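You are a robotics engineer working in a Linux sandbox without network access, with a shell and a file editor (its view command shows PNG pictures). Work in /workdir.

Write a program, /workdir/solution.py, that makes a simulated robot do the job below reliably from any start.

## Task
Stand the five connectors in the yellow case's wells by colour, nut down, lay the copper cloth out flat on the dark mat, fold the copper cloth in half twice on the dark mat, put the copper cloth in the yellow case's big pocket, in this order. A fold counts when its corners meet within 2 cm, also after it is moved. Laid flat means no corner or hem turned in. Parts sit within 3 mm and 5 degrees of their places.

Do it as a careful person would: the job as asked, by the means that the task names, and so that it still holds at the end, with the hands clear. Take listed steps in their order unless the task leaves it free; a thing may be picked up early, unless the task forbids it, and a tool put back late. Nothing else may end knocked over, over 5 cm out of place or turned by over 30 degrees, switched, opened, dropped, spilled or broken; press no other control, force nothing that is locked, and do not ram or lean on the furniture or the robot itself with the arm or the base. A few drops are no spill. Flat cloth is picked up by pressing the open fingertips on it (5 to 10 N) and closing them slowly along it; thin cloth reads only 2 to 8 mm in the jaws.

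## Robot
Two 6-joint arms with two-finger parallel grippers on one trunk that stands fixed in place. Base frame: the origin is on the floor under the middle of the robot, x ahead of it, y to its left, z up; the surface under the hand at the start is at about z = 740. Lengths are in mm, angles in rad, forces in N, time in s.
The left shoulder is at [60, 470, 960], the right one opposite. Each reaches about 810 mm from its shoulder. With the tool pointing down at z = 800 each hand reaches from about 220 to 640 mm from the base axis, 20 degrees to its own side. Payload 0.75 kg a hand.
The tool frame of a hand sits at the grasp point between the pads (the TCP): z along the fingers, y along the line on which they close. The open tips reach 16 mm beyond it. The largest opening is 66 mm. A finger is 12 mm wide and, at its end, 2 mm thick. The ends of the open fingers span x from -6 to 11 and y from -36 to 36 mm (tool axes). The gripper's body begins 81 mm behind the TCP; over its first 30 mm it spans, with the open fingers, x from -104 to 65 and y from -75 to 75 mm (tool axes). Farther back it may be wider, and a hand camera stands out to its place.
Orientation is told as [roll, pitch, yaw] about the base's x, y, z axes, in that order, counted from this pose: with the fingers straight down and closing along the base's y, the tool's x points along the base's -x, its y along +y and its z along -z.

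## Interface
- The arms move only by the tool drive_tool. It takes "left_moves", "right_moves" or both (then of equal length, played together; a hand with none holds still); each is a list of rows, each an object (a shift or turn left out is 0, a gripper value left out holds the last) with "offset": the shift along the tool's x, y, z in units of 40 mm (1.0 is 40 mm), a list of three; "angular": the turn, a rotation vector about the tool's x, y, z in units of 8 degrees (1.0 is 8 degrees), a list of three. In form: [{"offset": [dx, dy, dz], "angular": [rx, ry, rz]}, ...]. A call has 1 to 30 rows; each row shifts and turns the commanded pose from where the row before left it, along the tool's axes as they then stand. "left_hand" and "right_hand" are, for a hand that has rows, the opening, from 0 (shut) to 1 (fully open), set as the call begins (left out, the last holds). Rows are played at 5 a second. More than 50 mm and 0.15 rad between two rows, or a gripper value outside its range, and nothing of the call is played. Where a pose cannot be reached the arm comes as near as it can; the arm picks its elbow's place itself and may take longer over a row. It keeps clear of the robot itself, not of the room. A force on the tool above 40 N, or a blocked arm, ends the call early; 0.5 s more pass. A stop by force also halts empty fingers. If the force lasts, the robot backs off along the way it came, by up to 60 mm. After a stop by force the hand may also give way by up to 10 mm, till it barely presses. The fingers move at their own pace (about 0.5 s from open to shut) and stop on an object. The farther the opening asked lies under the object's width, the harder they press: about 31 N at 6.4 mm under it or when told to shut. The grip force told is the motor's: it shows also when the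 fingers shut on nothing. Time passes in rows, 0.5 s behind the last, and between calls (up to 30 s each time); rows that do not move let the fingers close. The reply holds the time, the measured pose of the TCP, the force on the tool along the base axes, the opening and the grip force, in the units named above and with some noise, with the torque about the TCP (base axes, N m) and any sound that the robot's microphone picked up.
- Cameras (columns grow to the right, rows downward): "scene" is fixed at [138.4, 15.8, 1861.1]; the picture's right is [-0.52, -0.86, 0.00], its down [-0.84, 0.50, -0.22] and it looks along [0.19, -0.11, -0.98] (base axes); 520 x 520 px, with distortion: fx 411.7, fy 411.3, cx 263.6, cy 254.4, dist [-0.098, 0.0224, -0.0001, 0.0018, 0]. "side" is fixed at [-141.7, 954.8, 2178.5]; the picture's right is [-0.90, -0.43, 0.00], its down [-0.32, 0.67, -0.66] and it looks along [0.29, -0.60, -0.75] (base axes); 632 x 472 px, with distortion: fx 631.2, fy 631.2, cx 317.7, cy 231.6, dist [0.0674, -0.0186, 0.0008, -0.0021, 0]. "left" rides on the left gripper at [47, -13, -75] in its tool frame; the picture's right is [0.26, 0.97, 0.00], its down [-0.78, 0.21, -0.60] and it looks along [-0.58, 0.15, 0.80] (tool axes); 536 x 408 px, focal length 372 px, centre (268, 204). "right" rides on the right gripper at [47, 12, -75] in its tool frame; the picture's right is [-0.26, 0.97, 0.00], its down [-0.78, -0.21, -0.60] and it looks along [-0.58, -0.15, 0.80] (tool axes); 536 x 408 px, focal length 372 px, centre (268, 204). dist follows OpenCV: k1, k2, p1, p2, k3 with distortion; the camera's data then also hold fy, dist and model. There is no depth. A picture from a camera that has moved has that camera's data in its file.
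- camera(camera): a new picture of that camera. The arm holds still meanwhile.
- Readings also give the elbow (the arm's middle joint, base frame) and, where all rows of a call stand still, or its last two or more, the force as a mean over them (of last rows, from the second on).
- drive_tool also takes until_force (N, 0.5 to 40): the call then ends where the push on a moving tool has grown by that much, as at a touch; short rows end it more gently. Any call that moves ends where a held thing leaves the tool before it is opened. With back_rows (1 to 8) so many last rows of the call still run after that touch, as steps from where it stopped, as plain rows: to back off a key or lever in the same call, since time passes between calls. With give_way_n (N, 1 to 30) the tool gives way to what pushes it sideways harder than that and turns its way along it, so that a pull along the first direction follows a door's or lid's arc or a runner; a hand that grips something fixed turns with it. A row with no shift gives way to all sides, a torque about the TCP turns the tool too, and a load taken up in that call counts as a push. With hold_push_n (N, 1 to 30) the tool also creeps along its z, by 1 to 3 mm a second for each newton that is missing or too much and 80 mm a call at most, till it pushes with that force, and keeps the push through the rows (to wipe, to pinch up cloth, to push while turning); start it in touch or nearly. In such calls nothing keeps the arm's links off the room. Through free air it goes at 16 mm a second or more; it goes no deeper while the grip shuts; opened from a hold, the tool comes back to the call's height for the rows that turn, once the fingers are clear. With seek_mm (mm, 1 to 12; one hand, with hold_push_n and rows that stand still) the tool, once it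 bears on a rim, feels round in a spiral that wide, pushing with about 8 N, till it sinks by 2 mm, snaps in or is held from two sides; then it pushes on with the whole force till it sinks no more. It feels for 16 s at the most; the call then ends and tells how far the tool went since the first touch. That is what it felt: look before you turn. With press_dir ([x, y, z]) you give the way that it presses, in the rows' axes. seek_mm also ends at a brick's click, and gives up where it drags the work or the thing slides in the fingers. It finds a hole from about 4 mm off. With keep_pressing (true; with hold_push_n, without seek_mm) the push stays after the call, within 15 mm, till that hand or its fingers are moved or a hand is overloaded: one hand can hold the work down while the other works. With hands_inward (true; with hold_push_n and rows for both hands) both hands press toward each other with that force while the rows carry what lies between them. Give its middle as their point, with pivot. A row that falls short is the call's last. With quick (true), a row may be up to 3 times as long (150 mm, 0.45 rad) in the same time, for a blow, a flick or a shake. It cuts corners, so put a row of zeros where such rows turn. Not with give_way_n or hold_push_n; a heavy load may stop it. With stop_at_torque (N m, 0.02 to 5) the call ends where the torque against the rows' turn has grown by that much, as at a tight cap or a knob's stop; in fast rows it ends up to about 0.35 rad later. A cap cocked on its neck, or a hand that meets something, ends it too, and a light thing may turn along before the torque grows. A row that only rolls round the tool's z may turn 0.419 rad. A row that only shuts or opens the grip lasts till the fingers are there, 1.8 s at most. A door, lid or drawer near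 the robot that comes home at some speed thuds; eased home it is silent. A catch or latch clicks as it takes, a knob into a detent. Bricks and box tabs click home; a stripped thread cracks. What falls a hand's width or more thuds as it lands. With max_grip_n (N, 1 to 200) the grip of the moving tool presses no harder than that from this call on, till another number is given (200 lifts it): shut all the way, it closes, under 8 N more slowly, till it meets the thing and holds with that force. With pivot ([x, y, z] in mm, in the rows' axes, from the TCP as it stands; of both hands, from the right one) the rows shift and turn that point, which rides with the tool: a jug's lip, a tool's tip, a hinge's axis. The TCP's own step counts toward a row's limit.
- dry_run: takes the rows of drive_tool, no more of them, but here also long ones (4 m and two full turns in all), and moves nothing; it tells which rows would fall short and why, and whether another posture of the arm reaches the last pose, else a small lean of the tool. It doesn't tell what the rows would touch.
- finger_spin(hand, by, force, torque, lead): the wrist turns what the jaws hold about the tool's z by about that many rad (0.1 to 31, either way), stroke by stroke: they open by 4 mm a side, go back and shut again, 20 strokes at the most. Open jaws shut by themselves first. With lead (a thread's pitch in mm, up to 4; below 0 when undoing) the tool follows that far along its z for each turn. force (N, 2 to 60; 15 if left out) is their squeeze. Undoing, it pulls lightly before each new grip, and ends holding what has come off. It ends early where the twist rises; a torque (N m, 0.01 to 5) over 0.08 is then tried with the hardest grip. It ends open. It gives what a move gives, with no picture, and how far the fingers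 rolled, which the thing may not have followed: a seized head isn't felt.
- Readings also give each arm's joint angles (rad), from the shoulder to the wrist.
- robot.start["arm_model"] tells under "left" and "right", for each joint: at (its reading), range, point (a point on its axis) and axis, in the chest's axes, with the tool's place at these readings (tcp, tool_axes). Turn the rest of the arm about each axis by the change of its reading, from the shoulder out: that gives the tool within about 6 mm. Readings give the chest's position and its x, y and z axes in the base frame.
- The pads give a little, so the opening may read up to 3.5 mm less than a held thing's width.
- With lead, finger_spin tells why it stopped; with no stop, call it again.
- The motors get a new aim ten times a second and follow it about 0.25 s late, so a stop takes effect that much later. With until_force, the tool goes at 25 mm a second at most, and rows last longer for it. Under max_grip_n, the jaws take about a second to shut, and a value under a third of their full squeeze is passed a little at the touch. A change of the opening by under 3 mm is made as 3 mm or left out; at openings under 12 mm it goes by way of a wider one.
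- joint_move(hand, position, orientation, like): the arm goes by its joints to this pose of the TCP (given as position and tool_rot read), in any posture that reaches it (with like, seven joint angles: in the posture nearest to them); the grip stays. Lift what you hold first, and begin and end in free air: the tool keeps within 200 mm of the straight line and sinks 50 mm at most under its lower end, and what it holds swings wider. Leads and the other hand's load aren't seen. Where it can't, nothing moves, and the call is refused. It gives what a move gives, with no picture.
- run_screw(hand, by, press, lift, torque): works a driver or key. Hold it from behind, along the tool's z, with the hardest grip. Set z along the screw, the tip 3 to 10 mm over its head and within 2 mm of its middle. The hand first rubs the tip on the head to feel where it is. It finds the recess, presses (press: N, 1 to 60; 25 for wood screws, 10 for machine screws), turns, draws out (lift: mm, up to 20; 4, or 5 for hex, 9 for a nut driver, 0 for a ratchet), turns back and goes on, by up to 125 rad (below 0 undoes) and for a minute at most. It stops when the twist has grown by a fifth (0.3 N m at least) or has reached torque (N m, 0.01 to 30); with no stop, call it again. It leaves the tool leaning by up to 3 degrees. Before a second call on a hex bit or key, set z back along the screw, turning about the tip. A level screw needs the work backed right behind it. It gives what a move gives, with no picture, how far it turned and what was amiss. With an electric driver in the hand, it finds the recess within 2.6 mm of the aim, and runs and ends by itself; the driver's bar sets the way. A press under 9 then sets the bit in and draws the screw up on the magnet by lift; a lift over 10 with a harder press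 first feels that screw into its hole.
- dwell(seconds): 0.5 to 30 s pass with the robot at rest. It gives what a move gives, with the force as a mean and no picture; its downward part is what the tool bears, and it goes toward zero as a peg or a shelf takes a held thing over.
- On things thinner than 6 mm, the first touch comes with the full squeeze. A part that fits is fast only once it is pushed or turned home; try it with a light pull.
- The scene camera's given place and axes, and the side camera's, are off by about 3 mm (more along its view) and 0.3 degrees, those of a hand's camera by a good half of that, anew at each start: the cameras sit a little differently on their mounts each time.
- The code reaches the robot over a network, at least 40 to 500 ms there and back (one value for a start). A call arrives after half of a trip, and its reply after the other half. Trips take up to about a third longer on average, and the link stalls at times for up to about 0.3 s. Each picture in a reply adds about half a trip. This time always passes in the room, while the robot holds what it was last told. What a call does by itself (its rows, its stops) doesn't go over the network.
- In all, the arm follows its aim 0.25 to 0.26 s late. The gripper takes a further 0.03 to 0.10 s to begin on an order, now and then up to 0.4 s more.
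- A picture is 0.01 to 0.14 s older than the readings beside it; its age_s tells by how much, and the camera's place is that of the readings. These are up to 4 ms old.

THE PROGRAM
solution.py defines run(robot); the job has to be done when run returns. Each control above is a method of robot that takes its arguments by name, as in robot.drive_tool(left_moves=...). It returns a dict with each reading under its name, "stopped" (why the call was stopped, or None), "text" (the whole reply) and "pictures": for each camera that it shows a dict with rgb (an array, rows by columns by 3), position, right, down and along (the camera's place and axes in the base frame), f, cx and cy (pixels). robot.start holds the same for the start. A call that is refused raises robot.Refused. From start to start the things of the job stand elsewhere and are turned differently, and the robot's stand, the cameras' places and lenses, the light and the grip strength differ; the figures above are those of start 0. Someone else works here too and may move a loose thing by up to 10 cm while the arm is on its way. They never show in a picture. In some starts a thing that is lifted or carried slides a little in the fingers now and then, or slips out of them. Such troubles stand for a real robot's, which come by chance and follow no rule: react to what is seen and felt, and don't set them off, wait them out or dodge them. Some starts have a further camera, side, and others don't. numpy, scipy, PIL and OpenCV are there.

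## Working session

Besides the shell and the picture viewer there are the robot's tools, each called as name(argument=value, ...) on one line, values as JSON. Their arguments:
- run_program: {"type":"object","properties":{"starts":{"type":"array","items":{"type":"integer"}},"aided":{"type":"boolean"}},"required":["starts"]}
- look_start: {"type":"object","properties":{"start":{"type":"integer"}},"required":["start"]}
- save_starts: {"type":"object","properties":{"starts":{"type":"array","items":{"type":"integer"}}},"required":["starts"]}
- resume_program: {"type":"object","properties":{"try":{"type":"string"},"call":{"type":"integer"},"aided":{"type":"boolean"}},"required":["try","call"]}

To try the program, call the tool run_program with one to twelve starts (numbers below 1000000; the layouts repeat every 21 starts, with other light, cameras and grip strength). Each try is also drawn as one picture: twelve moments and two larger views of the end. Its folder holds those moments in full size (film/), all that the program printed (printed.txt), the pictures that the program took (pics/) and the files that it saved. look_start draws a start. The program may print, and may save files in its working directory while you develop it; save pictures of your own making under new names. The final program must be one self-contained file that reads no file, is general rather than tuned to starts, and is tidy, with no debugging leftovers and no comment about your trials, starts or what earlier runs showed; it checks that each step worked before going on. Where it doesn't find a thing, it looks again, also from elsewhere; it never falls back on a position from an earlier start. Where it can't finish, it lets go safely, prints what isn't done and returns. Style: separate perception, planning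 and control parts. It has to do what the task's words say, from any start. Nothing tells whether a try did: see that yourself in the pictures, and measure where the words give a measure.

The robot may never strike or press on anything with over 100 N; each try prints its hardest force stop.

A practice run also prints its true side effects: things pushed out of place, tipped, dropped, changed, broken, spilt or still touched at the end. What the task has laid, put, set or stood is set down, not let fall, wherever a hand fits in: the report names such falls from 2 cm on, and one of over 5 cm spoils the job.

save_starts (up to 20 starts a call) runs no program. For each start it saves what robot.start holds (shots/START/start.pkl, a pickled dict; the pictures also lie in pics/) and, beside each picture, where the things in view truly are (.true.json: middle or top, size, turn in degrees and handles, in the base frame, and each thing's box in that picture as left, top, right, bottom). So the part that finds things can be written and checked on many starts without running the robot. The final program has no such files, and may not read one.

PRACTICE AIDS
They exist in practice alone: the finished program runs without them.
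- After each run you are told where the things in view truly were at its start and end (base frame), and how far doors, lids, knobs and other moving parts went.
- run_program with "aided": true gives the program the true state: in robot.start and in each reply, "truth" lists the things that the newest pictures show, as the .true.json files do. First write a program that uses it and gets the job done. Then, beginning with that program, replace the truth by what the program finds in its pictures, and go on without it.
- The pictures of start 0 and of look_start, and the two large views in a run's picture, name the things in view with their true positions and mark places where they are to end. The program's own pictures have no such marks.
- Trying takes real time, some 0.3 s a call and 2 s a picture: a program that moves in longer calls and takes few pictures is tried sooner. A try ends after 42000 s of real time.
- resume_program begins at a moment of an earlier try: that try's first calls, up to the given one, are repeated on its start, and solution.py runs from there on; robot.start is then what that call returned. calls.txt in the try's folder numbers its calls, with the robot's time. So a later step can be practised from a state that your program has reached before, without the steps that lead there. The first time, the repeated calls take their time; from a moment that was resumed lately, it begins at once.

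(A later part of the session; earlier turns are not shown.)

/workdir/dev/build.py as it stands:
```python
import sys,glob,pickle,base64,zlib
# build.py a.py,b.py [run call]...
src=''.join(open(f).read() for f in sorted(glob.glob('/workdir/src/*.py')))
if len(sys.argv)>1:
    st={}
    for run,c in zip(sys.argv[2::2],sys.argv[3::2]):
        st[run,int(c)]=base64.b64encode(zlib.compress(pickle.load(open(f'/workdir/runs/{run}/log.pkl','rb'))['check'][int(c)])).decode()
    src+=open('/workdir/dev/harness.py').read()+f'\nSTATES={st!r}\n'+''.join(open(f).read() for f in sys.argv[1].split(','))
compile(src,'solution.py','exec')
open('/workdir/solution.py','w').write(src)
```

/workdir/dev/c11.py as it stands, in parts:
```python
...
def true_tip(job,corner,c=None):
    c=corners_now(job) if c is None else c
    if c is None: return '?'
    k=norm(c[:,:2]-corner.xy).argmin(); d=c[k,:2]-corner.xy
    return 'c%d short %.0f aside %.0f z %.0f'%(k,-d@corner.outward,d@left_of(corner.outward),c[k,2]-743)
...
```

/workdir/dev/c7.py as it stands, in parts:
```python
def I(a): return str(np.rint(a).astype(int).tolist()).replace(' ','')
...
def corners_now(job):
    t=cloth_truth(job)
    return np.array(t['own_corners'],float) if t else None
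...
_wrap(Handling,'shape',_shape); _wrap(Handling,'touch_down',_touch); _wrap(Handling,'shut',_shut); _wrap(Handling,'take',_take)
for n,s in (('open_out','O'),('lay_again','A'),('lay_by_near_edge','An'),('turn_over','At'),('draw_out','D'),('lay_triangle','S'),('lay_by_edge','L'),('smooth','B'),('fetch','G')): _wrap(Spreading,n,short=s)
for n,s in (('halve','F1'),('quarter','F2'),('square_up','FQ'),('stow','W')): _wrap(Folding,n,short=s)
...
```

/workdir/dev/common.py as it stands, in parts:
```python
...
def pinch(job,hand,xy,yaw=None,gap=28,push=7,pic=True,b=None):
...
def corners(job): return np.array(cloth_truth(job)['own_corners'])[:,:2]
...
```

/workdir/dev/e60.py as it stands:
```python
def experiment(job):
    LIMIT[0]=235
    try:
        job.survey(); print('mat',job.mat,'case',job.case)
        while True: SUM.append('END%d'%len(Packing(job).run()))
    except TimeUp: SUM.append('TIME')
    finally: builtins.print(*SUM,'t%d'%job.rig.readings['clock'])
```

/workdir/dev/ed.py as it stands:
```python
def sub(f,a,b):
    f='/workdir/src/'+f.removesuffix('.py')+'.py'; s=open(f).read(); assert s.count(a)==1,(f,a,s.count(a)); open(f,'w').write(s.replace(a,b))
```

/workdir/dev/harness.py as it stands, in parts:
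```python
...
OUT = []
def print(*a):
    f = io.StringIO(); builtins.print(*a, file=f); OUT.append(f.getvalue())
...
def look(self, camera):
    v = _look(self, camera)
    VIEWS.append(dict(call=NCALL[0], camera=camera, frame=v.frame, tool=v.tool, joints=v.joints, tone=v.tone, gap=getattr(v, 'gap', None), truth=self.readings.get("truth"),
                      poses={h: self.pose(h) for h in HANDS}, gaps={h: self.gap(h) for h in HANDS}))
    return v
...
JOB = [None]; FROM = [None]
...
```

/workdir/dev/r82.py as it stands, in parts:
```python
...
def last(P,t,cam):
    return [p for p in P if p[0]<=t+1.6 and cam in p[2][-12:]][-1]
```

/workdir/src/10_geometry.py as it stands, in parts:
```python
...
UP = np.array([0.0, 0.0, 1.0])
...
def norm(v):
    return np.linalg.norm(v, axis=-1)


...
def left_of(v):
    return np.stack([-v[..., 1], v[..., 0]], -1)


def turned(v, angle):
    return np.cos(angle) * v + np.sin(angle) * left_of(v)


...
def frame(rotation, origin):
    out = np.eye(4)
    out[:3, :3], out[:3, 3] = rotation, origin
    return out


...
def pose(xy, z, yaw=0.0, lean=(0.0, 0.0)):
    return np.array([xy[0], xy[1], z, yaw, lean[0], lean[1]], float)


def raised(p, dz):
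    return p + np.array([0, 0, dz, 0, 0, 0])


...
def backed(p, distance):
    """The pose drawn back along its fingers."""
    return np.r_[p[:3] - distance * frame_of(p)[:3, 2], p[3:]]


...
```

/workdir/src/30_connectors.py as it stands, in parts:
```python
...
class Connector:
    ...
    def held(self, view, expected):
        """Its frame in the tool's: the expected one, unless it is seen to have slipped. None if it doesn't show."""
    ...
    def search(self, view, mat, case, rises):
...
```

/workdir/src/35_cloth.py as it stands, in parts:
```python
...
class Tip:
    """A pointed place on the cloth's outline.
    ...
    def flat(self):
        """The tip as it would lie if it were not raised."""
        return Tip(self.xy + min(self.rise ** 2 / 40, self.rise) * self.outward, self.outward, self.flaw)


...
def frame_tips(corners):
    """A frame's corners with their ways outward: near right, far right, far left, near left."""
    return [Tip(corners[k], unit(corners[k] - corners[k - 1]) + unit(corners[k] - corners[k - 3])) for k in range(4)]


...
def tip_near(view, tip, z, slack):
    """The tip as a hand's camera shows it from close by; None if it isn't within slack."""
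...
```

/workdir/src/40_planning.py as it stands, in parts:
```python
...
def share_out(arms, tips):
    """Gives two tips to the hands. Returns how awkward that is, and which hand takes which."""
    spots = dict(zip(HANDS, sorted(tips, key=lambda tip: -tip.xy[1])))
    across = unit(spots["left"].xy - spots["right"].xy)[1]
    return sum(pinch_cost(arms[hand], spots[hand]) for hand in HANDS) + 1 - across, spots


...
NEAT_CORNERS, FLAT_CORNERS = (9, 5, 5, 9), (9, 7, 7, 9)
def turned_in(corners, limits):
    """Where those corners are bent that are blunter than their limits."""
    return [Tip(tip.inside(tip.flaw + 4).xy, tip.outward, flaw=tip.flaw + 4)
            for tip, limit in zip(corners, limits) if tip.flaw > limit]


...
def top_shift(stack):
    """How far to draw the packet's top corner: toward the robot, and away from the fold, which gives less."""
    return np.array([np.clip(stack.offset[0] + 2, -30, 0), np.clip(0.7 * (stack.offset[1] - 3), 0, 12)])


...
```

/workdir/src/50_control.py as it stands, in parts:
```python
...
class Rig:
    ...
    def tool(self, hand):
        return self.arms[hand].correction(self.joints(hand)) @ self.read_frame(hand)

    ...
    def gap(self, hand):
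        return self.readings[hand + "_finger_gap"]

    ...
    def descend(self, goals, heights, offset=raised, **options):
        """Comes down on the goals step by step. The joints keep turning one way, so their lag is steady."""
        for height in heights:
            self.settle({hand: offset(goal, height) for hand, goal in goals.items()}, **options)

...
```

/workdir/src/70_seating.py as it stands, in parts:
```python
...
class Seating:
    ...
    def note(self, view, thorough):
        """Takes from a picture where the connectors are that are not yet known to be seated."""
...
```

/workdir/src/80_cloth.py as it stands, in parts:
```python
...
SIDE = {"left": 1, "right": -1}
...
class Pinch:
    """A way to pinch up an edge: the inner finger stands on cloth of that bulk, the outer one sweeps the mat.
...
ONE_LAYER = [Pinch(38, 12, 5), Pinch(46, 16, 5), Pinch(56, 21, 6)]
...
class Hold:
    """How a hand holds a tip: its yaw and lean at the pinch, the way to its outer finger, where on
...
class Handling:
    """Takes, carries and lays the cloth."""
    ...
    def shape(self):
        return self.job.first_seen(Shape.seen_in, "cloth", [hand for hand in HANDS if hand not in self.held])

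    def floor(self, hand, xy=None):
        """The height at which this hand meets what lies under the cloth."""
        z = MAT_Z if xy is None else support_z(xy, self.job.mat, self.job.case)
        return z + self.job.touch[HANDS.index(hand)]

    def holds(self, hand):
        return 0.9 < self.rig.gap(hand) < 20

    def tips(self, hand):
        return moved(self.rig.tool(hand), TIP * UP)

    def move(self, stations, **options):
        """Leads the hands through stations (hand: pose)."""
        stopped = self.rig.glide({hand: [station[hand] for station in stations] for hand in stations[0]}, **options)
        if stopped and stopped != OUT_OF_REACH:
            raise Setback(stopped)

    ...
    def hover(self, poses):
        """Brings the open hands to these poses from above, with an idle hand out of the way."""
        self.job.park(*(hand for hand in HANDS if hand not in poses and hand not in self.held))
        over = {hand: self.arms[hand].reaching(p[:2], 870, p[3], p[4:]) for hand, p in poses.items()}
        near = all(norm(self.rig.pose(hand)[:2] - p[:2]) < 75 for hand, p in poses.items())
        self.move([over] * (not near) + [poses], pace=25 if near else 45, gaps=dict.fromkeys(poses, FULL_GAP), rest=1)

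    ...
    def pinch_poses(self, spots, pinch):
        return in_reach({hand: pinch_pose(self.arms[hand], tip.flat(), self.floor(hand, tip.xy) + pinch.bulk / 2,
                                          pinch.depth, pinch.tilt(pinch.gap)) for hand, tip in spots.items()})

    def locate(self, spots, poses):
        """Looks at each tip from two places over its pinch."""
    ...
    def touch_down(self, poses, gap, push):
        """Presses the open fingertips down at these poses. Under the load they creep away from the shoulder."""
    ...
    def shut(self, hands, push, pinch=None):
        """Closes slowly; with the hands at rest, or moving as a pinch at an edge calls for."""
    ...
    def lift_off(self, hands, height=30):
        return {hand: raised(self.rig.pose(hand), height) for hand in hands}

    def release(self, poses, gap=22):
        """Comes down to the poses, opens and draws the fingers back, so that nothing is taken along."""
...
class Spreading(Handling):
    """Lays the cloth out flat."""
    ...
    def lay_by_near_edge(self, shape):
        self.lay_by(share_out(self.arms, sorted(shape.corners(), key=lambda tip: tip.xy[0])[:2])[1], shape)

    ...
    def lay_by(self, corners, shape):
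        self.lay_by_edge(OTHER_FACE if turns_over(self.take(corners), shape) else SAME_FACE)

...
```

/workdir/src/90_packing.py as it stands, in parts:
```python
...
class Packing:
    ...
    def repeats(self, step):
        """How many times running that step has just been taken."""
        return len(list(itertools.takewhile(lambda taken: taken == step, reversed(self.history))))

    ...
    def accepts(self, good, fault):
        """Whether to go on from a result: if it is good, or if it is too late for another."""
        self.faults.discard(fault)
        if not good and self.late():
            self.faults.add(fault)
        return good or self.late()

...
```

View /workdir/pics/a.png

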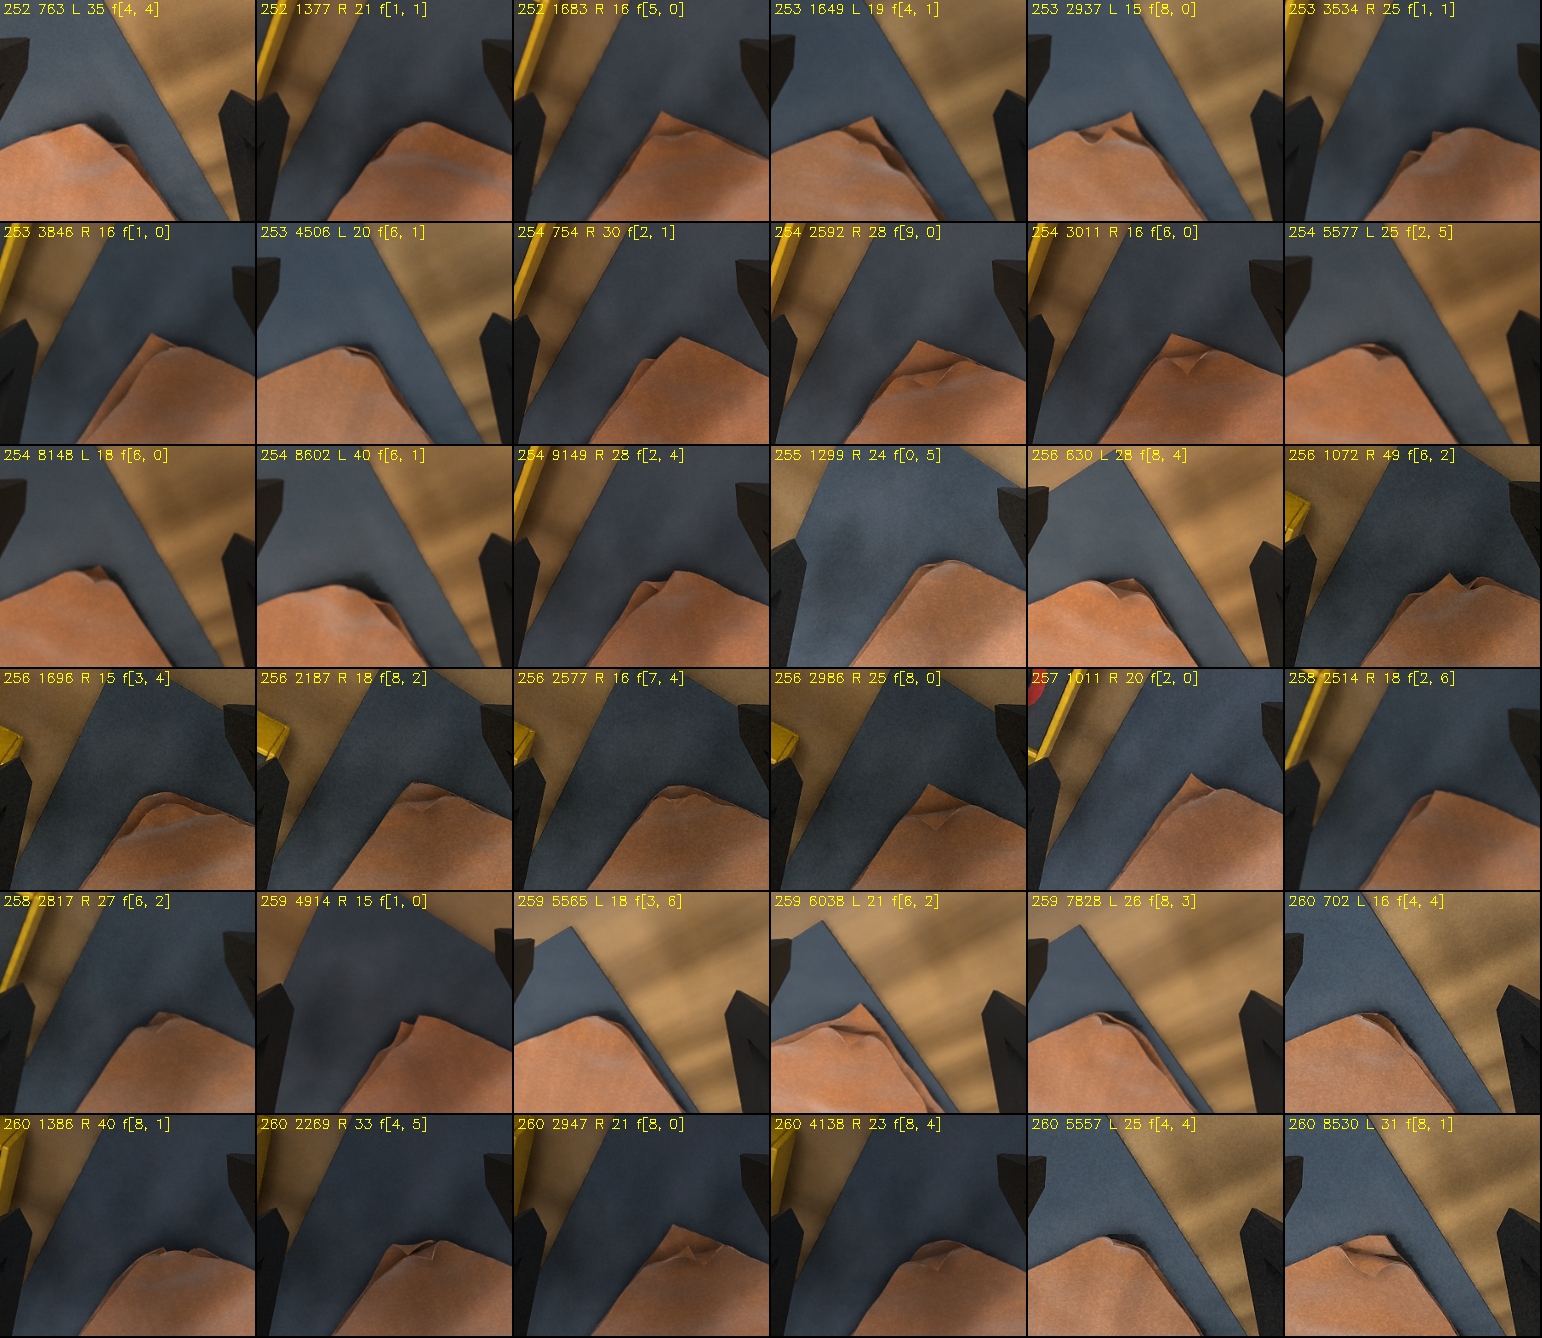

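```bash
cd /workdir/dev; cat > t149.py <<'E'
import glob,re,json,numpy as np,sys
P=r'(BEFORE|AFTER) (\w) (\w+) at \S+ blunt (\S+) (\S+) rise (\S+) seen (\S+) c(\d) short (-?\d+) aside (-?\d+) z (-?\d+)'
R=[]
for f in sorted(sum((glob.glob('/workdir/runs/%s_*/log.txt'%r) for r in sys.argv[1:]),[])):
    st={}; lays=[]; prev={}; note=''
    for l in open(f):
        for k,n in (('OPEN_OUT','O'),('LAY_AGAIN','A'),('TURN_OVER','t'),('NEAR_EDGE','n')):
            if k in l: lays.append(n); note=''
        if 'PINCHKIND' in l: note+=l.split('PINCHKIND')[1].strip()+' '
        if 'gaps' in l: note+=l.split('gaps')[1].split(' at')[0].replace(' ','')
        if 'MEND_ALL' in l: prev=dict(st); lay=''.join(lays); lays=[]
        m=re.search(P,l)
        if m:
            c=int(m[8]); st[c]='b%4.1f s%3d z%2d'%(float(m[5]),int(m[9]),int(m[11]))
            if m[1]=='BEFORE': R.append((m[3],c%2,lay,note.split(' ')[0] if ' ' in note else '',prev.get(c,'-'),st[c],f[-11:-8],m[2],note))
for r in sorted(R):
    if r[0]=='near' and r[2]=='t': print(*r[:3],r[4],'->',*r[5:])
print()
for side in ('near','far'):
    for c in (0,1):
        for lay in ('O','t','A'):
            X=[r[5] for r in R if r[0]==side and r[1]==c and r[2][-1]==lay]; b=np.array([float(x[1:5]) for x in X]); z=np.array([int(x[-2:]) for x in X])
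            print(side,c,lay,len(X),'neutral',((b<5)&(z<6)).sum(),'raised',((b<9)&(z>=6)).sum(),'flap up',((b>=9)&(z>=6)).sum(),'down',((b>=5)&(z<6)).sum())
E
python3 t149.py 087
```

```text
near 0 t b 0.0 s  4 z 0 -> b-0.0 s -4 z 5 271 l [1.6,1.8]
near 0 t b 0.0 s  4 z 4 -> b 0.9 s  4 z 0 269 r [1.9,1.9]
near 0 t b 0.0 s  5 z 4 -> b-0.0 s  3 z 0 269 r [2.2,1.6]
near 0 t b 0.3 s  3 z 0 -> b 5.1 s 10 z12 265 r [1.9,1.9]
near 0 t b 0.5 s  4 z 1 -> b 0.7 s  5 z 0 266 r [1.8,1.5]
near 0 t b 0.5 s  5 z 6 -> b-0.0 s -6 z 8 271 l [1.9,1.9]
near 0 t b 0.5 s  8 z 0 -> b 2.4 s -1 z 6 264 r [2.0,1.7]
near 0 t b 0.5 s  9 z 0 -> b 5.7 s  8 z12 267 r [2.0,2.0]
near 0 t b 0.6 s  0 z 0 -> b 0.3 s  9 z 0 270 l [1.8,2.4]
near 0 t b 0.6 s  9 z 5 -> b 0.0 s -4 z 5 264 l [1.7,2.0]
near 0 t b 0.8 s  6 z 0 -> b 8.0 s  4 z10 267 r [2.0,1.5]
near 0 t b 0.9 s 10 z 5 -> b-0.0 s -3 z 5 264 l [1.7,2.3]
near 0 t b 1.0 s  4 z 0 -> b 6.9 s  6 z13 266 l [2.0,1.8]
near 0 t b 1.0 s  5 z 0 -> b 2.1 s 12 z 0 270 r [2.4,0.0][2.1]
near 0 t b 1.1 s  9 z 0 -> b 2.3 s  3 z 5 271 r [2.2,1.4]
near 0 t b 1.2 s  5 z 4 -> b 0.5 s  1 z 0 266 r [2.0,1.5]
near 0 t b 1.2 s 11 z 0 -> b 3.0 s  3 z 9 264 l [2.0,2.3]
near 0 t b 1.4 s 13 z 2 -> b 7.0 s  3 z13 264 r [2.0,1.7]
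near 0 t b 1.5 s  5 z 0 -> b 5.6 s  8 z13 269 l [1.9,1.9]
near 0 t b 1.5 s 10 z11 -> b 0.2 s  5 z 0 270 r [2.4,1.8]
near 0 t b 1.6 s  4 z 3 -> b 1.7 s  9 z 0 266 l [1.5,2.0]
near 0 t b 1.8 s  0 z 4 -> b 0.1 s -1 z 6 265 l [1.5,1.9]
near 0 t b 2.3 s  8 z 9 -> b 1.0 s  2 z 0 266 l [1.5,2.0]
near 0 t b 2.7 s 12 z13 -> b 0.0 s-10 z 4 267 l [1.8,2.2]
near 1 t b 0.0 s  6 z 0 -> b10.9 s 15 z10 266 r [2.0,1.8]
near 1 t b 0.1 s 14 z 0 -> b 9.4 s 20 z13 264 l [2.0,1.7]
near 1 t b 0.5 s  3 z 0 -> b12.8 s 23 z11 266 l [1.8,1.5]
near 1 t b 0.5 s  8 z 1 -> b11.1 s 17 z 9 271 r [1.9,1.9]
near 1 t b 0.7 s  7 z 2 -> b24.9 s 24 z10 270 l [2.4,1.8]
near 1 t b 0.8 s 10 z 0 -> b15.2 s 28 z13 264 l [2.0,1.7]
near 1 t b 0.8 s 14 z 0 -> b23.2 s 23 z10 267 r [1.8,2.2]
near 1 t b 0.9 s  2 z 0 -> b11.4 s 15 z11 269 l [2.2,1.6]
near 1 t b 1.0 s  7 z 0 -> b21.7 s 18 z12 264 r [2.0,2.3]
near 1 t b 1.1 s  5 z 4 -> b20.6 s 29 z 9 270 r [1.8,2.4]
near 1 t b 1.2 s  3 z 4 -> b22.4 s 21 z11 270 l [2.4,0.0][2.1]
near 1 t b 1.9 s 10 z 0 -> b11.1 s 16 z11 267 l [2.0,2.0]
near 1 t b 2.4 s  8 z 0 -> b10.9 s 18 z11 267 l [2.0,1.5]
near 1 t b 2.7 s  6 z 0 -> b10.1 s 15 z 9 269 l [1.9,1.9]
near 1 t b 2.7 s  9 z 0 -> b11.6 s 16 z10 271 r [1.6,1.8]
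near 1 t b 3.2 s 12 z 0 -> b21.5 s 32 z14 266 r [1.5,2.0]
near 1 t b 3.7 s  9 z 0 -> b11.1 s 18 z12 266 l [2.0,1.5]
near 1 t b 3.8 s 26 z 0 -> b17.7 s 20 z10 264 r [1.7,2.3]
near 1 t b 4.3 s 12 z 0 -> b10.8 s 11 z 8 271 l [2.2,1.4]
near 1 t b 6.5 s 21 z 0 -> b20.9 s 29 z17 264 r [1.7,2.0]
near 1 t b10.8 s 17 z 0 -> b12.0 s 18 z10 269 r [1.9,1.9]
near 1 t b11.2 s 19 z 0 -> b11.7 s 19 z 8 265 l [1.9,1.9]
near 1 t b13.2 s 20 z 0 -> b10.7 s 19 z11 266 r [1.5,2.0]
near 1 t b14.0 s 17 z 0 -> b11.2 s 20 z12 265 r [1.5,1.9]

near 0 O 4 neutral 2 raised 1 flap up 0 down 1
near 0 t 24 neutral 14 raised 10 flap up 0 down 0
near 0 A 5 neutral 2 raised 3 flap up 0 down 0
near 1 O 4 neutral 1 raised 1 flap up 2 down 0
near 1 t 24 neutral 0 raised 0 flap up 24 down 0
near 1 A 5 neutral 1 raised 0 flap up 4 down 0
far 0 O 4 neutral 3 raised 1 flap up 0 down 0
far 0 t 24 neutral 21 raised 3 flap up 0 down 0
far 0 A 5 neutral 5 raised 0 flap up 0 down 0
far 1 O 4 neutral 3 raised 1 flap up 0 down 0
far 1 t 24 neutral 16 raised 3 flap up 1 down 4
far 1 A 5 neutral 2 raised 0 flap up 1 down 2
```

```bash
cd /workdir/runs; for s in 264 266 269 271 270; do echo $s; grep -m8 -E 'MEND_ALL|BEFORE|TURN_OVER|AFTER' 087_start$s/log.txt | cut -c1-150; done; cat ../dev/harness.py; sed -n 1,60p ../src/10_geometry.py
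```

```text
264
[109] MEND_ALL t=189 
   [115] BEFORE l far at [609,174] blunt 1.8 1.2 rise 0.0 seen 6.6 c2 short 11 aside 5 z 0
   [115] BEFORE r far at [617,-149] blunt 0.8 1.0 rise 0.1 seen 5.1 c1 short 7 aside -5 z 0
   [121] BEFORE l near at [281,153] blunt 10.8 13.7 rise 5.9 seen 14.7 c3 short 26 aside 6 z 12
   [121] BEFORE r near at [292,-171] blunt 0.5 0.5 rise 0.0 seen 0.8 c0 short -5 aside -4 z 0
   [137] AFTER l near at [281,153] blunt 3.0 6.6 rise 10.8 seen 7.7 c3 short 5 aside 6 z 12
[139] TURN_OVER t=231 
[168] MEND_ALL t=282 
266
[112] MEND_ALL t=203 
   [118] BEFORE l far at [598,107] blunt 1.6 1.6 rise 1.1 seen 2.5 c2 short 4 aside 3 z 3
   [118] BEFORE r far at [594,-212] blunt 7.5 3.2 rise 0.0 seen 11.0 c1 short 12 aside 1 z 0
   [124] BEFORE l near at [271,102] blunt 5.9 9.7 rise 11.0 seen 8.9 c3 short 8 aside 2 z 12
   [124] BEFORE r near at [266,-220] blunt 0.8 0.2 rise 1.2 seen 3.8 c0 short 3 aside 3 z 2
   [137] AFTER l near at [271,102] blunt 7.4 10.7 rise 10.6 seen 8.3 c3 short 8 aside 2 z 12
   [152] AFTER l near at [271,102] blunt 2.3 1.9 rise 4.3 seen 11.7 c3 short 10 aside -3 z 3
[154] TURN_OVER t=263 
269
[111] MEND_ALL t=186 
   [117] BEFORE l far at [593,114] blunt 1.1 0.5 rise 0.0 seen 8.3 c2 short 6 aside 5 z 0
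   [117] BEFORE r far at [584,-208] blunt 0.5 0.4 rise 1.8 seen 5.7 c1 short 5 aside 2 z 2
   [123] BEFORE l near at [257,107] blunt 5.7 1.7 rise 0.0 seen 18.9 c3 short 18 aside -2 z 0
   [123] BEFORE r near at [278,-216] blunt 4.2 5.1 rise 5.8 seen 2.4 c0 short 9 aside 6 z 0
[125] TURN_OVER t=204 
[213] MEND_ALL t=353 
   [219] BEFORE l far at [601,90] blunt 2.9 0.9 rise 0.0 seen 5.2 c3 short 2 aside 4 z 0
271
[155] MEND_ALL t=315 
   [161] BEFORE l far at [607,158] blunt 0.0 0.5 rise 5.2 seen 4.3 c0 short 5 aside 5 z 6
   [161] BEFORE r far at [601,-164] blunt 0.4 1.6 rise 8.4 seen 4.9 c3 short 7 aside -3 z 9
   [177] AFTER r far at [601,-164] blunt 1.2 0.5 rise 1.8 seen 6.8 c3 short 8 aside -4 z 1
   [183] BEFORE l near at [276,151] blunt 0.3 1.2 rise 8.4 seen 4.8 c1 short 2 aside 1 z 8
   [183] BEFORE r near at [278,-171] blunt 1.1 1.2 rise 7.1 seen 2.2 c2 short 1 aside -1 z 8
   [200] AFTER l near at [276,151] blunt 1.4 1.7 rise 7.6 seen 6.6 c1 short 4 aside -1 z 9
   [200] AFTER r near at [278,-171] blunt 1.0 0.9 rise 4.8 seen 1.6 c2 short 0 aside -1 z 5
270
[140] MEND_ALL t=275 
   [146] BEFORE l far at [602,172] blunt 13.7 17.0 rise 9.7 seen 20.4 c3 short 18 aside 0 z 20
   [146] BEFORE r far at [593,-156] blunt 0.9 1.0 rise 0.1 seen 5.1 c0 short 5 aside 4 z 0
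   [162] AFTER l far at [602,172] blunt 0.9 1.2 rise 4.2 seen 7.2 c3 short 3 aside 4 z 4
   [168] BEFORE l near at [275,186] blunt 0.7 0.8 rise 2.8 seen 3.9 c2 short 4 aside -6 z 3
   [168] BEFORE r near at [268,-137] blunt 13.9 19.1 rise 10.7 seen 19.1 c1 short 22 aside 0 z 11
   [184] AFTER r near at [268,-137] blunt 0.9 0.3 rise 0.2 seen 9.3 c1 short 12 aside -0 z 0
[186] TURN_OVER t=355 


# ---- development harness
import pickle, base64, zlib, traceback
np.set_printoptions(suppress=True, precision=2, linewidth=200)
import builtins, io
OUT = []
def print(*a):
    f = io.StringIO(); builtins.print(*a, file=f); OUT.append(f.getvalue())
VIEWS = []; NCALL = [0]; CHECK = {}
_call, _look = Rig.call, Rig.look
def call(self, control, **a):
    r = _call(self, control, **a); NCALL[0] += 1
    if r.get("stopped"): print("  [%d] stopped:" % NCALL[0], r["stopped"])
    odd = [l for l in r.get("text", "").split("\n") if l != "taken" and not any(l.startswith(k) for k in ("clock", "left_", "right_", "chest", "left joints allow", "right joints allow"))]
    if odd: print("  [%d] text:" % NCALL[0], odd)
    snapshot(); return r
def look(self, camera):
    v = _look(self, camera)
    VIEWS.append(dict(call=NCALL[0], camera=camera, frame=v.frame, tool=v.tool, joints=v.joints, tone=v.tone, gap=getattr(v, 'gap', None), truth=self.readings.get("truth"),
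                      poses={h: self.pose(h) for h in HANDS}, gaps={h: self.gap(h) for h in HANDS}))
    return v
Rig.call, Rig.look = call, look
JOB = [None]; FROM = [None]
def snapshot():
    j = JOB[0]
    if j is None: return
    r = j.rig
    CHECK[NCALL[0]] = pickle.dumps(dict(job={k: v for k, v in j.__dict__.items() if isinstance(v, (np.ndarray, int, float, str, bool, tuple, type(None)))},
        rig={k: v for k, v in r.__dict__.items() if k not in ("robot", "arms", "aims")}, errors={h: r.arms[h].errors for h in HANDS}))
def cloth_truth(j):
    for t in j.rig.readings.get("truth") or []:
        if t["name"] == "copper cloth": return t
def tell(j, tag=""):
    t = cloth_truth(j)
    print("[%d] %s" % (NCALL[0], tag), "t=%.0f" % j.rig.readings["clock"], "gaps", j.rig.gap("left"), j.rig.gap("right"),
          t and (np.array(t["own_corners"]).astype(int).tolist(), t["lies_open"], t["top_z"]))
class _Start:
    def __init__(s, r): s.start = r
def run(robot):
    if STATES:
        sts = [(k, pickle.loads(zlib.decompress(base64.b64decode(v)))) for k, v in STATES.items()]
        key, st = min(sts, key=lambda s: abs(s[1]["rig"]["readings"]["clock"] - robot.start["clock"]) + 50 * np.abs(np.subtract(s[1]["rig"]["readings"]["left_joint angles"], robot.start["left_joint angles"])).sum())
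        STATE_CALL = key[1]; FROM[0] = key; print("resumed", key, st["rig"]["readings"]["clock"], robot.start["clock"])
        job = Job(_Start(st["rig"]["readings"])); job.rig.robot = robot; job.rig.fixed_cameras = ['scene']
        job.__dict__.update(st["job"]); job.began = time.monotonic(); job.rig.__dict__.update(st["rig"]); NCALL[0] = STATE_CALL
        for h in HANDS: job.rig.arms[h].errors = st["errors"][h]
    else:
        job = Job(robot)
    JOB[0] = job
    try:
        experiment(job)
    except Exception:
        builtins.print('EXCEPTION')
        print("".join(l for l in traceback.format_exc().splitlines(True) if "^^" not in l and "~~" not in l)[-600:])
    finally:
        pickle.dump(dict(views=VIEWS, check=CHECK), open("log.pkl", "wb"))
        open("log.txt", "w").write("".join(OUT))
"""Packs a range test kit: five connectors into their wells, then the copper cloth,
spread out and folded twice on the mat, into the big pocket.

Parts: geometry, perception, planning, control, and the job that ties them together.
Lengths are in mm, angles in rad. A pose is [x, y, z, yaw, lean_x, lean_y]: the place of
the TCP, the heading of the hand, and the way and angle by which the fingers lean.
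"""
import itertools
import time

import cv2
import numpy as np
from scipy import ndimage
from scipy.optimize import least_squares
from scipy.spatial.transform import Rotation

# ======================================================================================
# Geometry
# ======================================================================================

HANDS = ("left", "right")
UP = np.array([0.0, 0.0, 1.0])
FINGERS_DOWN = np.diag([-1.0, 1.0, -1.0])
TIP = 16.0
FINGER_HALF = 6.0
FULL_GAP = 66.0
DEG = np.pi / 180

TABLE_Z = 740.0
MAT_Z = 742.0
MAT_HALF = 205.0
EDGE_BEFORE_MAT = 34.0
CASE_HALF = np.array([145.0, 113.0])
CASE_RIM_Z = 774.0
POCKET_MIDDLE = np.array([30.5, 0.0])
POCKET_HALF = np.array([111.5, 110.0])
POCKET_Z = 744.0
RING_Z = 772.7
RING_OUTER = 17.5
RING_INNER = 12.3
WELL_FLOOR_Z = 750.0
CLOTH_SIDE = 320.0
WELLS = {"green": (-113.1, -87.05), "white": (-113.1, -43.95), "blue": (-113.1, 3.1),
         "orange": (-113.1, 44.15), "red": (-113.1, 85.15)}
SQUARE = np.array([[-1.0, -1.0], [1.0, -1.0], [1.0, 1.0], [-1.0, 1.0]])


def norm(v):
    return np.linalg.norm(v, axis=-1)


def unit(v):
    v = np.asarray(v, float)
    return v / np.maximum(norm(v), 1e-9)[..., None]


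def wrap(angle, period=2 * np.pi):
    return (angle + period / 2) % period - period / 2
```

```bash
cd /workdir/dev; cat > c12.py <<'E'

def rel(S,h,tip):
    c=corners_now(S.job); k=norm(c[:,:2]-tip.xy).argmin(); d=c[k]-S.tips(h)
    return 'c%d out %.0f aside %.0f up %.0f'%(k,d[:2]@tip.outward,d[:2]@left_of(tip.outward),d[2])
def trial(S,tips,pinch,skew=0.0,back=0.0,lift=45):
    rig=S.rig; found=S.locate(tips,S.pinch_poses(tips,ONE_LAYER[0]))
    spots={h:Tip(t.flat().xy-back*t.outward,turned(t.outward,skew*SIDE[h]*np.sign(t.outward[0]))) for h,t in found.items()}
    poses=S.pinch_poses(spots,pinch)
    S.hover({h:backed(p,42) for h,p in poses.items()}); rig.descend(poses,[30,20],backed)
    for h in tips:
        seen=tip_near(rig.look(h),found[h],S.floor(h),10) or found[h]; poses[h][:2]+=seen.xy-found[h].xy
    S.touch_down(poses,pinch.gap,pinch.push); rig.look('left')
    for h in tips: print('   down',h[0],rel(S,h,tips[h]))
    S.held.update({h:Hold(rig.pose(h),pinch.gap,spots[h]) for h in tips})
    S.shut(list(tips),pinch.push,pinch)
    for h in tips: rig.look(h); print('   SHUT',h[0],rig.gap(h),rel(S,h,tips[h]))
    try: S.move([S.lift_off(list(tips),lift)],pace=20,rest=1)
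    except Setback as e: print('   ',e)
    for h in tips: rig.look(h); print('   UP',h[0],rig.gap(h),rel(S,h,tips[h]))
    S.release({h:raised(rig.pose(h),12-lift) for h in tips}); rig.look('scene')
    for h in tips: print('   AFTER',h[0],true_tip(S.job,tips[h]))
def both(job,*a,**k):
    S=Spreading(job); nR,fR,fL,nL=frame_tips(S.shape().frame())
    trial(S,{'left':fL,'right':fR},*a,**k); trial(S,{'left':nL,'right':nR},*a,**k)
    builtins.print(''.join(l for l in OUT if not any(w in l for w in ('text','gaps','touch','frame','resumed'))))
E
echo 'def experiment(job): both(job,Pinch(30,2,5))' > e83.py; python3 build.py c7.py,c8.py,c11.py,c12.py,e83.py 087_start269 111
```

```text
(no output)
```

resume_program(try="087_start269", call=111, aided=true)

```text
start 269: the program ran to its end; ended at 243 s after 62 calls; force stops 0; side effects: none; picture: runs/088_start269/film.png
truly, at the start (base frame, mm): red attenuator middle [238.0, -486.0, 768.0], turned 147.0 degrees; orange attenuator middle [244.0, -547.0, 768.0], turned 110.0 degrees; blue attenuator middle [258.0, -327.0, 768.0], turned -118.0 degrees; white finned load middle [318.0, -577.0, 769.0], turned -95.0 degrees; green stub aerial middle [233.0, -383.0, 780.0], turned -77.0 degrees; copper cloth middle [446.0, 259.0, 759.0], its own corners [[481.0, 358.0, 755.0], [448.0, 268.0, 741.0], [406.0, 142.0, 741.0], [494.0, 313.0, 741.0]], 19% lying open; dark mat top [430.0, -80.0, 742.0], turned -90.0 degrees; yellow case's big pocket top [465.0, -425.0, 744.0], turned -90.0 degrees; yellow case middle [435.0, -425.0, 757.0], turned -90.0 degrees
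truly, at the end (base frame, mm): red attenuator middle [238.0, -486.0, 768.0], turned 147.0 degrees; orange attenuator middle [244.0, -547.0, 768.0], turned 110.0 degrees; blue attenuator middle [258.0, -327.0, 768.0], turned -118.0 degrees; white finned load middle [318.0, -577.0, 769.0], turned -95.0 degrees; green stub aerial middle [233.0, -383.0, 780.0], turned -77.0 degrees; copper cloth middle [422.0, -48.0, 744.0], its own corners [[288.0, -209.0, 743.0], [573.0, -197.0, 749.0], [582.0, 116.0, 745.0], [269.0, 99.0, 754.0]], 97% lying open; dark mat top [430.0, -80.0, 742.0], turned -90.0 degrees; yellow case's big pocket top [465.0, -425.0, 744.0], turned -90.0 degrees; yellow case middle [435.0, -425.0, 757.0], turned -90.0 degrees
[112] SHAPE 0.998/0.96 true [[288,-214,743],[582,-202,745],[586,113,743],[271,96,743]]
   located l[-11,1] rise 0 r[-5,3] rise 2
   down l c2 out 5 aside 5 up -2
   down r c1 out 4 aside 3 up 1
   SHUT l 0.0 c2 out 0 aside 5 up -4
   SHUT r 1.4 c1 out -1 aside 2 up 8
   UP l 0.0 c2 out 19 aside 2 up -23
   UP r 1.4 c1 out -1 aside 3 up 8
   AFTER l c2 short 4 aside 2 z 2
   AFTER r c1 short 15 aside -0 z 6
   located l[14,-12] rise 2 r[2,2] rise 8
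   down l c3 out 6 aside -3 up 4
   down r c0 out -4 aside 10 up 1
   SHUT l 1.9 c3 out 1 aside -3 up 6
   SHUT r 0.0 c0 out 5 aside 9 up -1
   UP l 1.9 c3 out 1 aside -3 up 6
   UP r 0.0 c0 out -4 aside 6 up -37
   AFTER l c3 short 14 aside -3 z 11
   AFTER r c0 short 13 aside 3 z 0
```

```bash
cd /workdir/dev; echo 'def experiment(job): both(job,Pinch(32,6,5))' > e83.py; python3 build.py c7.py,c8.py,c11.py,c12.py,e83.py 087_start269 111
```

```text
(no output)
```

resume_program(try="087_start269", call=111, aided=true)

```text
start 269: the program ran to its end; ended at 248 s after 63 calls; force stops 0; side effects: none; picture: runs/089_start269/film.png
truly, at the start (base frame, mm): red attenuator middle [238.0, -486.0, 768.0], turned 147.0 degrees; orange attenuator middle [244.0, -547.0, 768.0], turned 110.0 degrees; blue attenuator middle [258.0, -327.0, 768.0], turned -118.0 degrees; white finned load middle [318.0, -577.0, 769.0], turned -95.0 degrees; green stub aerial middle [233.0, -383.0, 780.0], turned -77.0 degrees; copper cloth middle [446.0, 259.0, 759.0], its own corners [[481.0, 358.0, 755.0], [448.0, 268.0, 741.0], [406.0, 142.0, 741.0], [494.0, 313.0, 741.0]], 19% lying open; dark mat top [430.0, -80.0, 742.0], turned -90.0 degrees; yellow case's big pocket top [465.0, -425.0, 744.0], turned -90.0 degrees; yellow case middle [435.0, -425.0, 757.0], turned -90.0 degrees
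truly, at the end (base frame, mm): red attenuator middle [238.0, -486.0, 768.0], turned 147.0 degrees; orange attenuator middle [244.0, -547.0, 768.0], turned 110.0 degrees; blue attenuator middle [258.0, -327.0, 768.0], turned -118.0 degrees; white finned load middle [318.0, -577.0, 769.0], turned -95.0 degrees; green stub aerial middle [233.0, -383.0, 780.0], turned -77.0 degrees; copper cloth middle [418.0, -52.0, 744.0], its own corners [[283.0, -214.0, 745.0], [566.0, -200.0, 743.0], [583.0, 108.0, 743.0], [272.0, 96.0, 752.0]], 95% lying open; dark mat top [430.0, -80.0, 742.0], turned -90.0 degrees; yellow case's big pocket top [465.0, -425.0, 744.0], turned -90.0 degrees; yellow case middle [435.0, -425.0, 757.0], turned -90.0 degrees
[112] SHAPE 0.997/0.96 true [[288,-214,743],[582,-202,745],[586,113,743],[271,96,743]]
   located l[-11,0] rise 0 r[-5,3] rise 1
   down l c2 out 8 aside 3 up -2
   down r c1 out 8 aside 6 up 1
   SHUT l 0.0 c2 out 0 aside 3 up -4
   SHUT r 1.9 c1 out -1 aside 6 up 1
   UP l 0.0 c2 out 23 aside 0 up -24
   UP r 1.9 c1 out -1 aside 5 up 0
   AFTER l c2 short 3 aside 3 z 0
   AFTER r c1 short 20 aside -1 z 0
   located l[15,-12] rise 1 r[2,1] rise 9
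   down l c3 out 9 aside -1 up 2
   down r c0 out -2 aside 8 up 1
   SHUT l 2.2 c3 out 1 aside -3 up 6
   SHUT r 1.9 c0 out -2 aside 11 up 0
   UP l 2.2 c3 out 1 aside -3 up 6
   UP r 1.9 c0 out -2 aside 12 up -0
   AFTER l c3 short 19 aside -3 z 9
   AFTER r c0 short 5 aside 3 z 2
```

```bash
cd /workdir/dev; PYTHONPATH=. python3 - <<'E'
from ed import sub
sub('80_cloth','''# Pinches that are tried one after another till one holds.
ONE_LAYER = [Pinch(38, 12, 5), Pinch(46, 16, 5), Pinch(56, 21, 6)]''','''# Pinches that are tried one after another till one holds. A deep one may double a limp tip, a shallow one
# slides over a stiff tip.
ONE_LAYER = [Pinch(30, 0.5, 5), Pinch(38, 12, 5), Pinch(46, 16, 5), Pinch(56, 21, 6)]''')
sub('80_cloth','''    def lay_by_near_edge(self, shape):
        self.lay_by(share_out(self.arms, sorted(shape.corners(), key=lambda tip: tip.xy[0])[:2])[1], shape)

''','')
sub('90_packing','''        bent = turned_in(corners, FLAT_CORNERS)
        if self.accepts(not bent, "a corner of the cloth was turned in"):
            return self.folding.halve
        face_up = spreading.turn_over in self.history[-2:] and all(dent.outward[0] < 0 for dent in bent)
        return spreading.lay_by_near_edge if face_up else spreading.turn_over
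''','''        flat = not turned_in(corners, FLAT_CORNERS)
        return self.folding.halve if self.accepts(flat, "a corner of the cloth was turned in") else spreading.turn_over
''')
sub('40_planning','NEAT_CORNERS, FLAT_CORNERS = (9, 5, 5, 9), (9, 7, 7, 9)','NEAT_CORNERS, FLAT_CORNERS = (5, 5, 5, 5.5), (5, 7, 7, 5.5)')
sub('90_packing','''        if self.last(folding.square_up) and self.DRAWN_FROM < spread < self.DRAWN_UP_TO:
            if norm(top_shift(folding.stack)) > 5:
                return folding.draw_top
''','''        if self.DRAWN_FROM < spread < self.DRAWN_UP_TO:
            if norm(top_shift(folding.stack)) > 5 * (1 + self.repeats(folding.draw_top)):
                return folding.draw_top
''')
E
sed -i "s/('lay_by_near_edge','An'),//" c7.py
cat > c13.py <<'E'

_tk=Handling.touch_down
def _td(self,poses,gap,push):
    _tk(self,poses,gap,push)
    if isinstance(self,Spreading) and gap in (30,38):
        self.rig.look(list(poses)[0]); c=corners_now(self.job)
        for h in poses if c is not None else []:
            k=norm(c[:,:2]-self.tips(h)[:2]).argmin(); d=c[k]-self.tips(h); y=self.rig.tool(h)[:2,1]
            print('   [%d] DOWN'%NCALL[0],h[0],gap,'c%d'%k,'along %.0f across %.0f up %.0f z %.0f'%(abs(d[:2]@y),abs(d[:2]@left_of(y)),d[2],c[k,2]-743))
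Handling.touch_down=_td
_bl2=_bl
def bluntness(view,corner,z):
    r=_bl2(view,corner,z); c=corners_now(JOB[0]); t=''
    if c is not None:
        k=norm(c[:,:2]-corner.xy).argmin(); d=np.sort(norm(c-c[k]))[1:3]; t='short %.0f z %.0f sides %s c%d'%((corner.xy-c[k,:2])@corner.outward,c[k,2]-743,I(d),k)
    print('   [%d] BLUNT %.1f'%(NCALL[0],r),I(corner.xy),t); return r
E
sed -i 's/LIMIT\[0\]=235/LIMIT[0]=800/' e60.py; python3 build.py c7.py,c8.py,c13.py,e60.py
```

```text
(no output)
```

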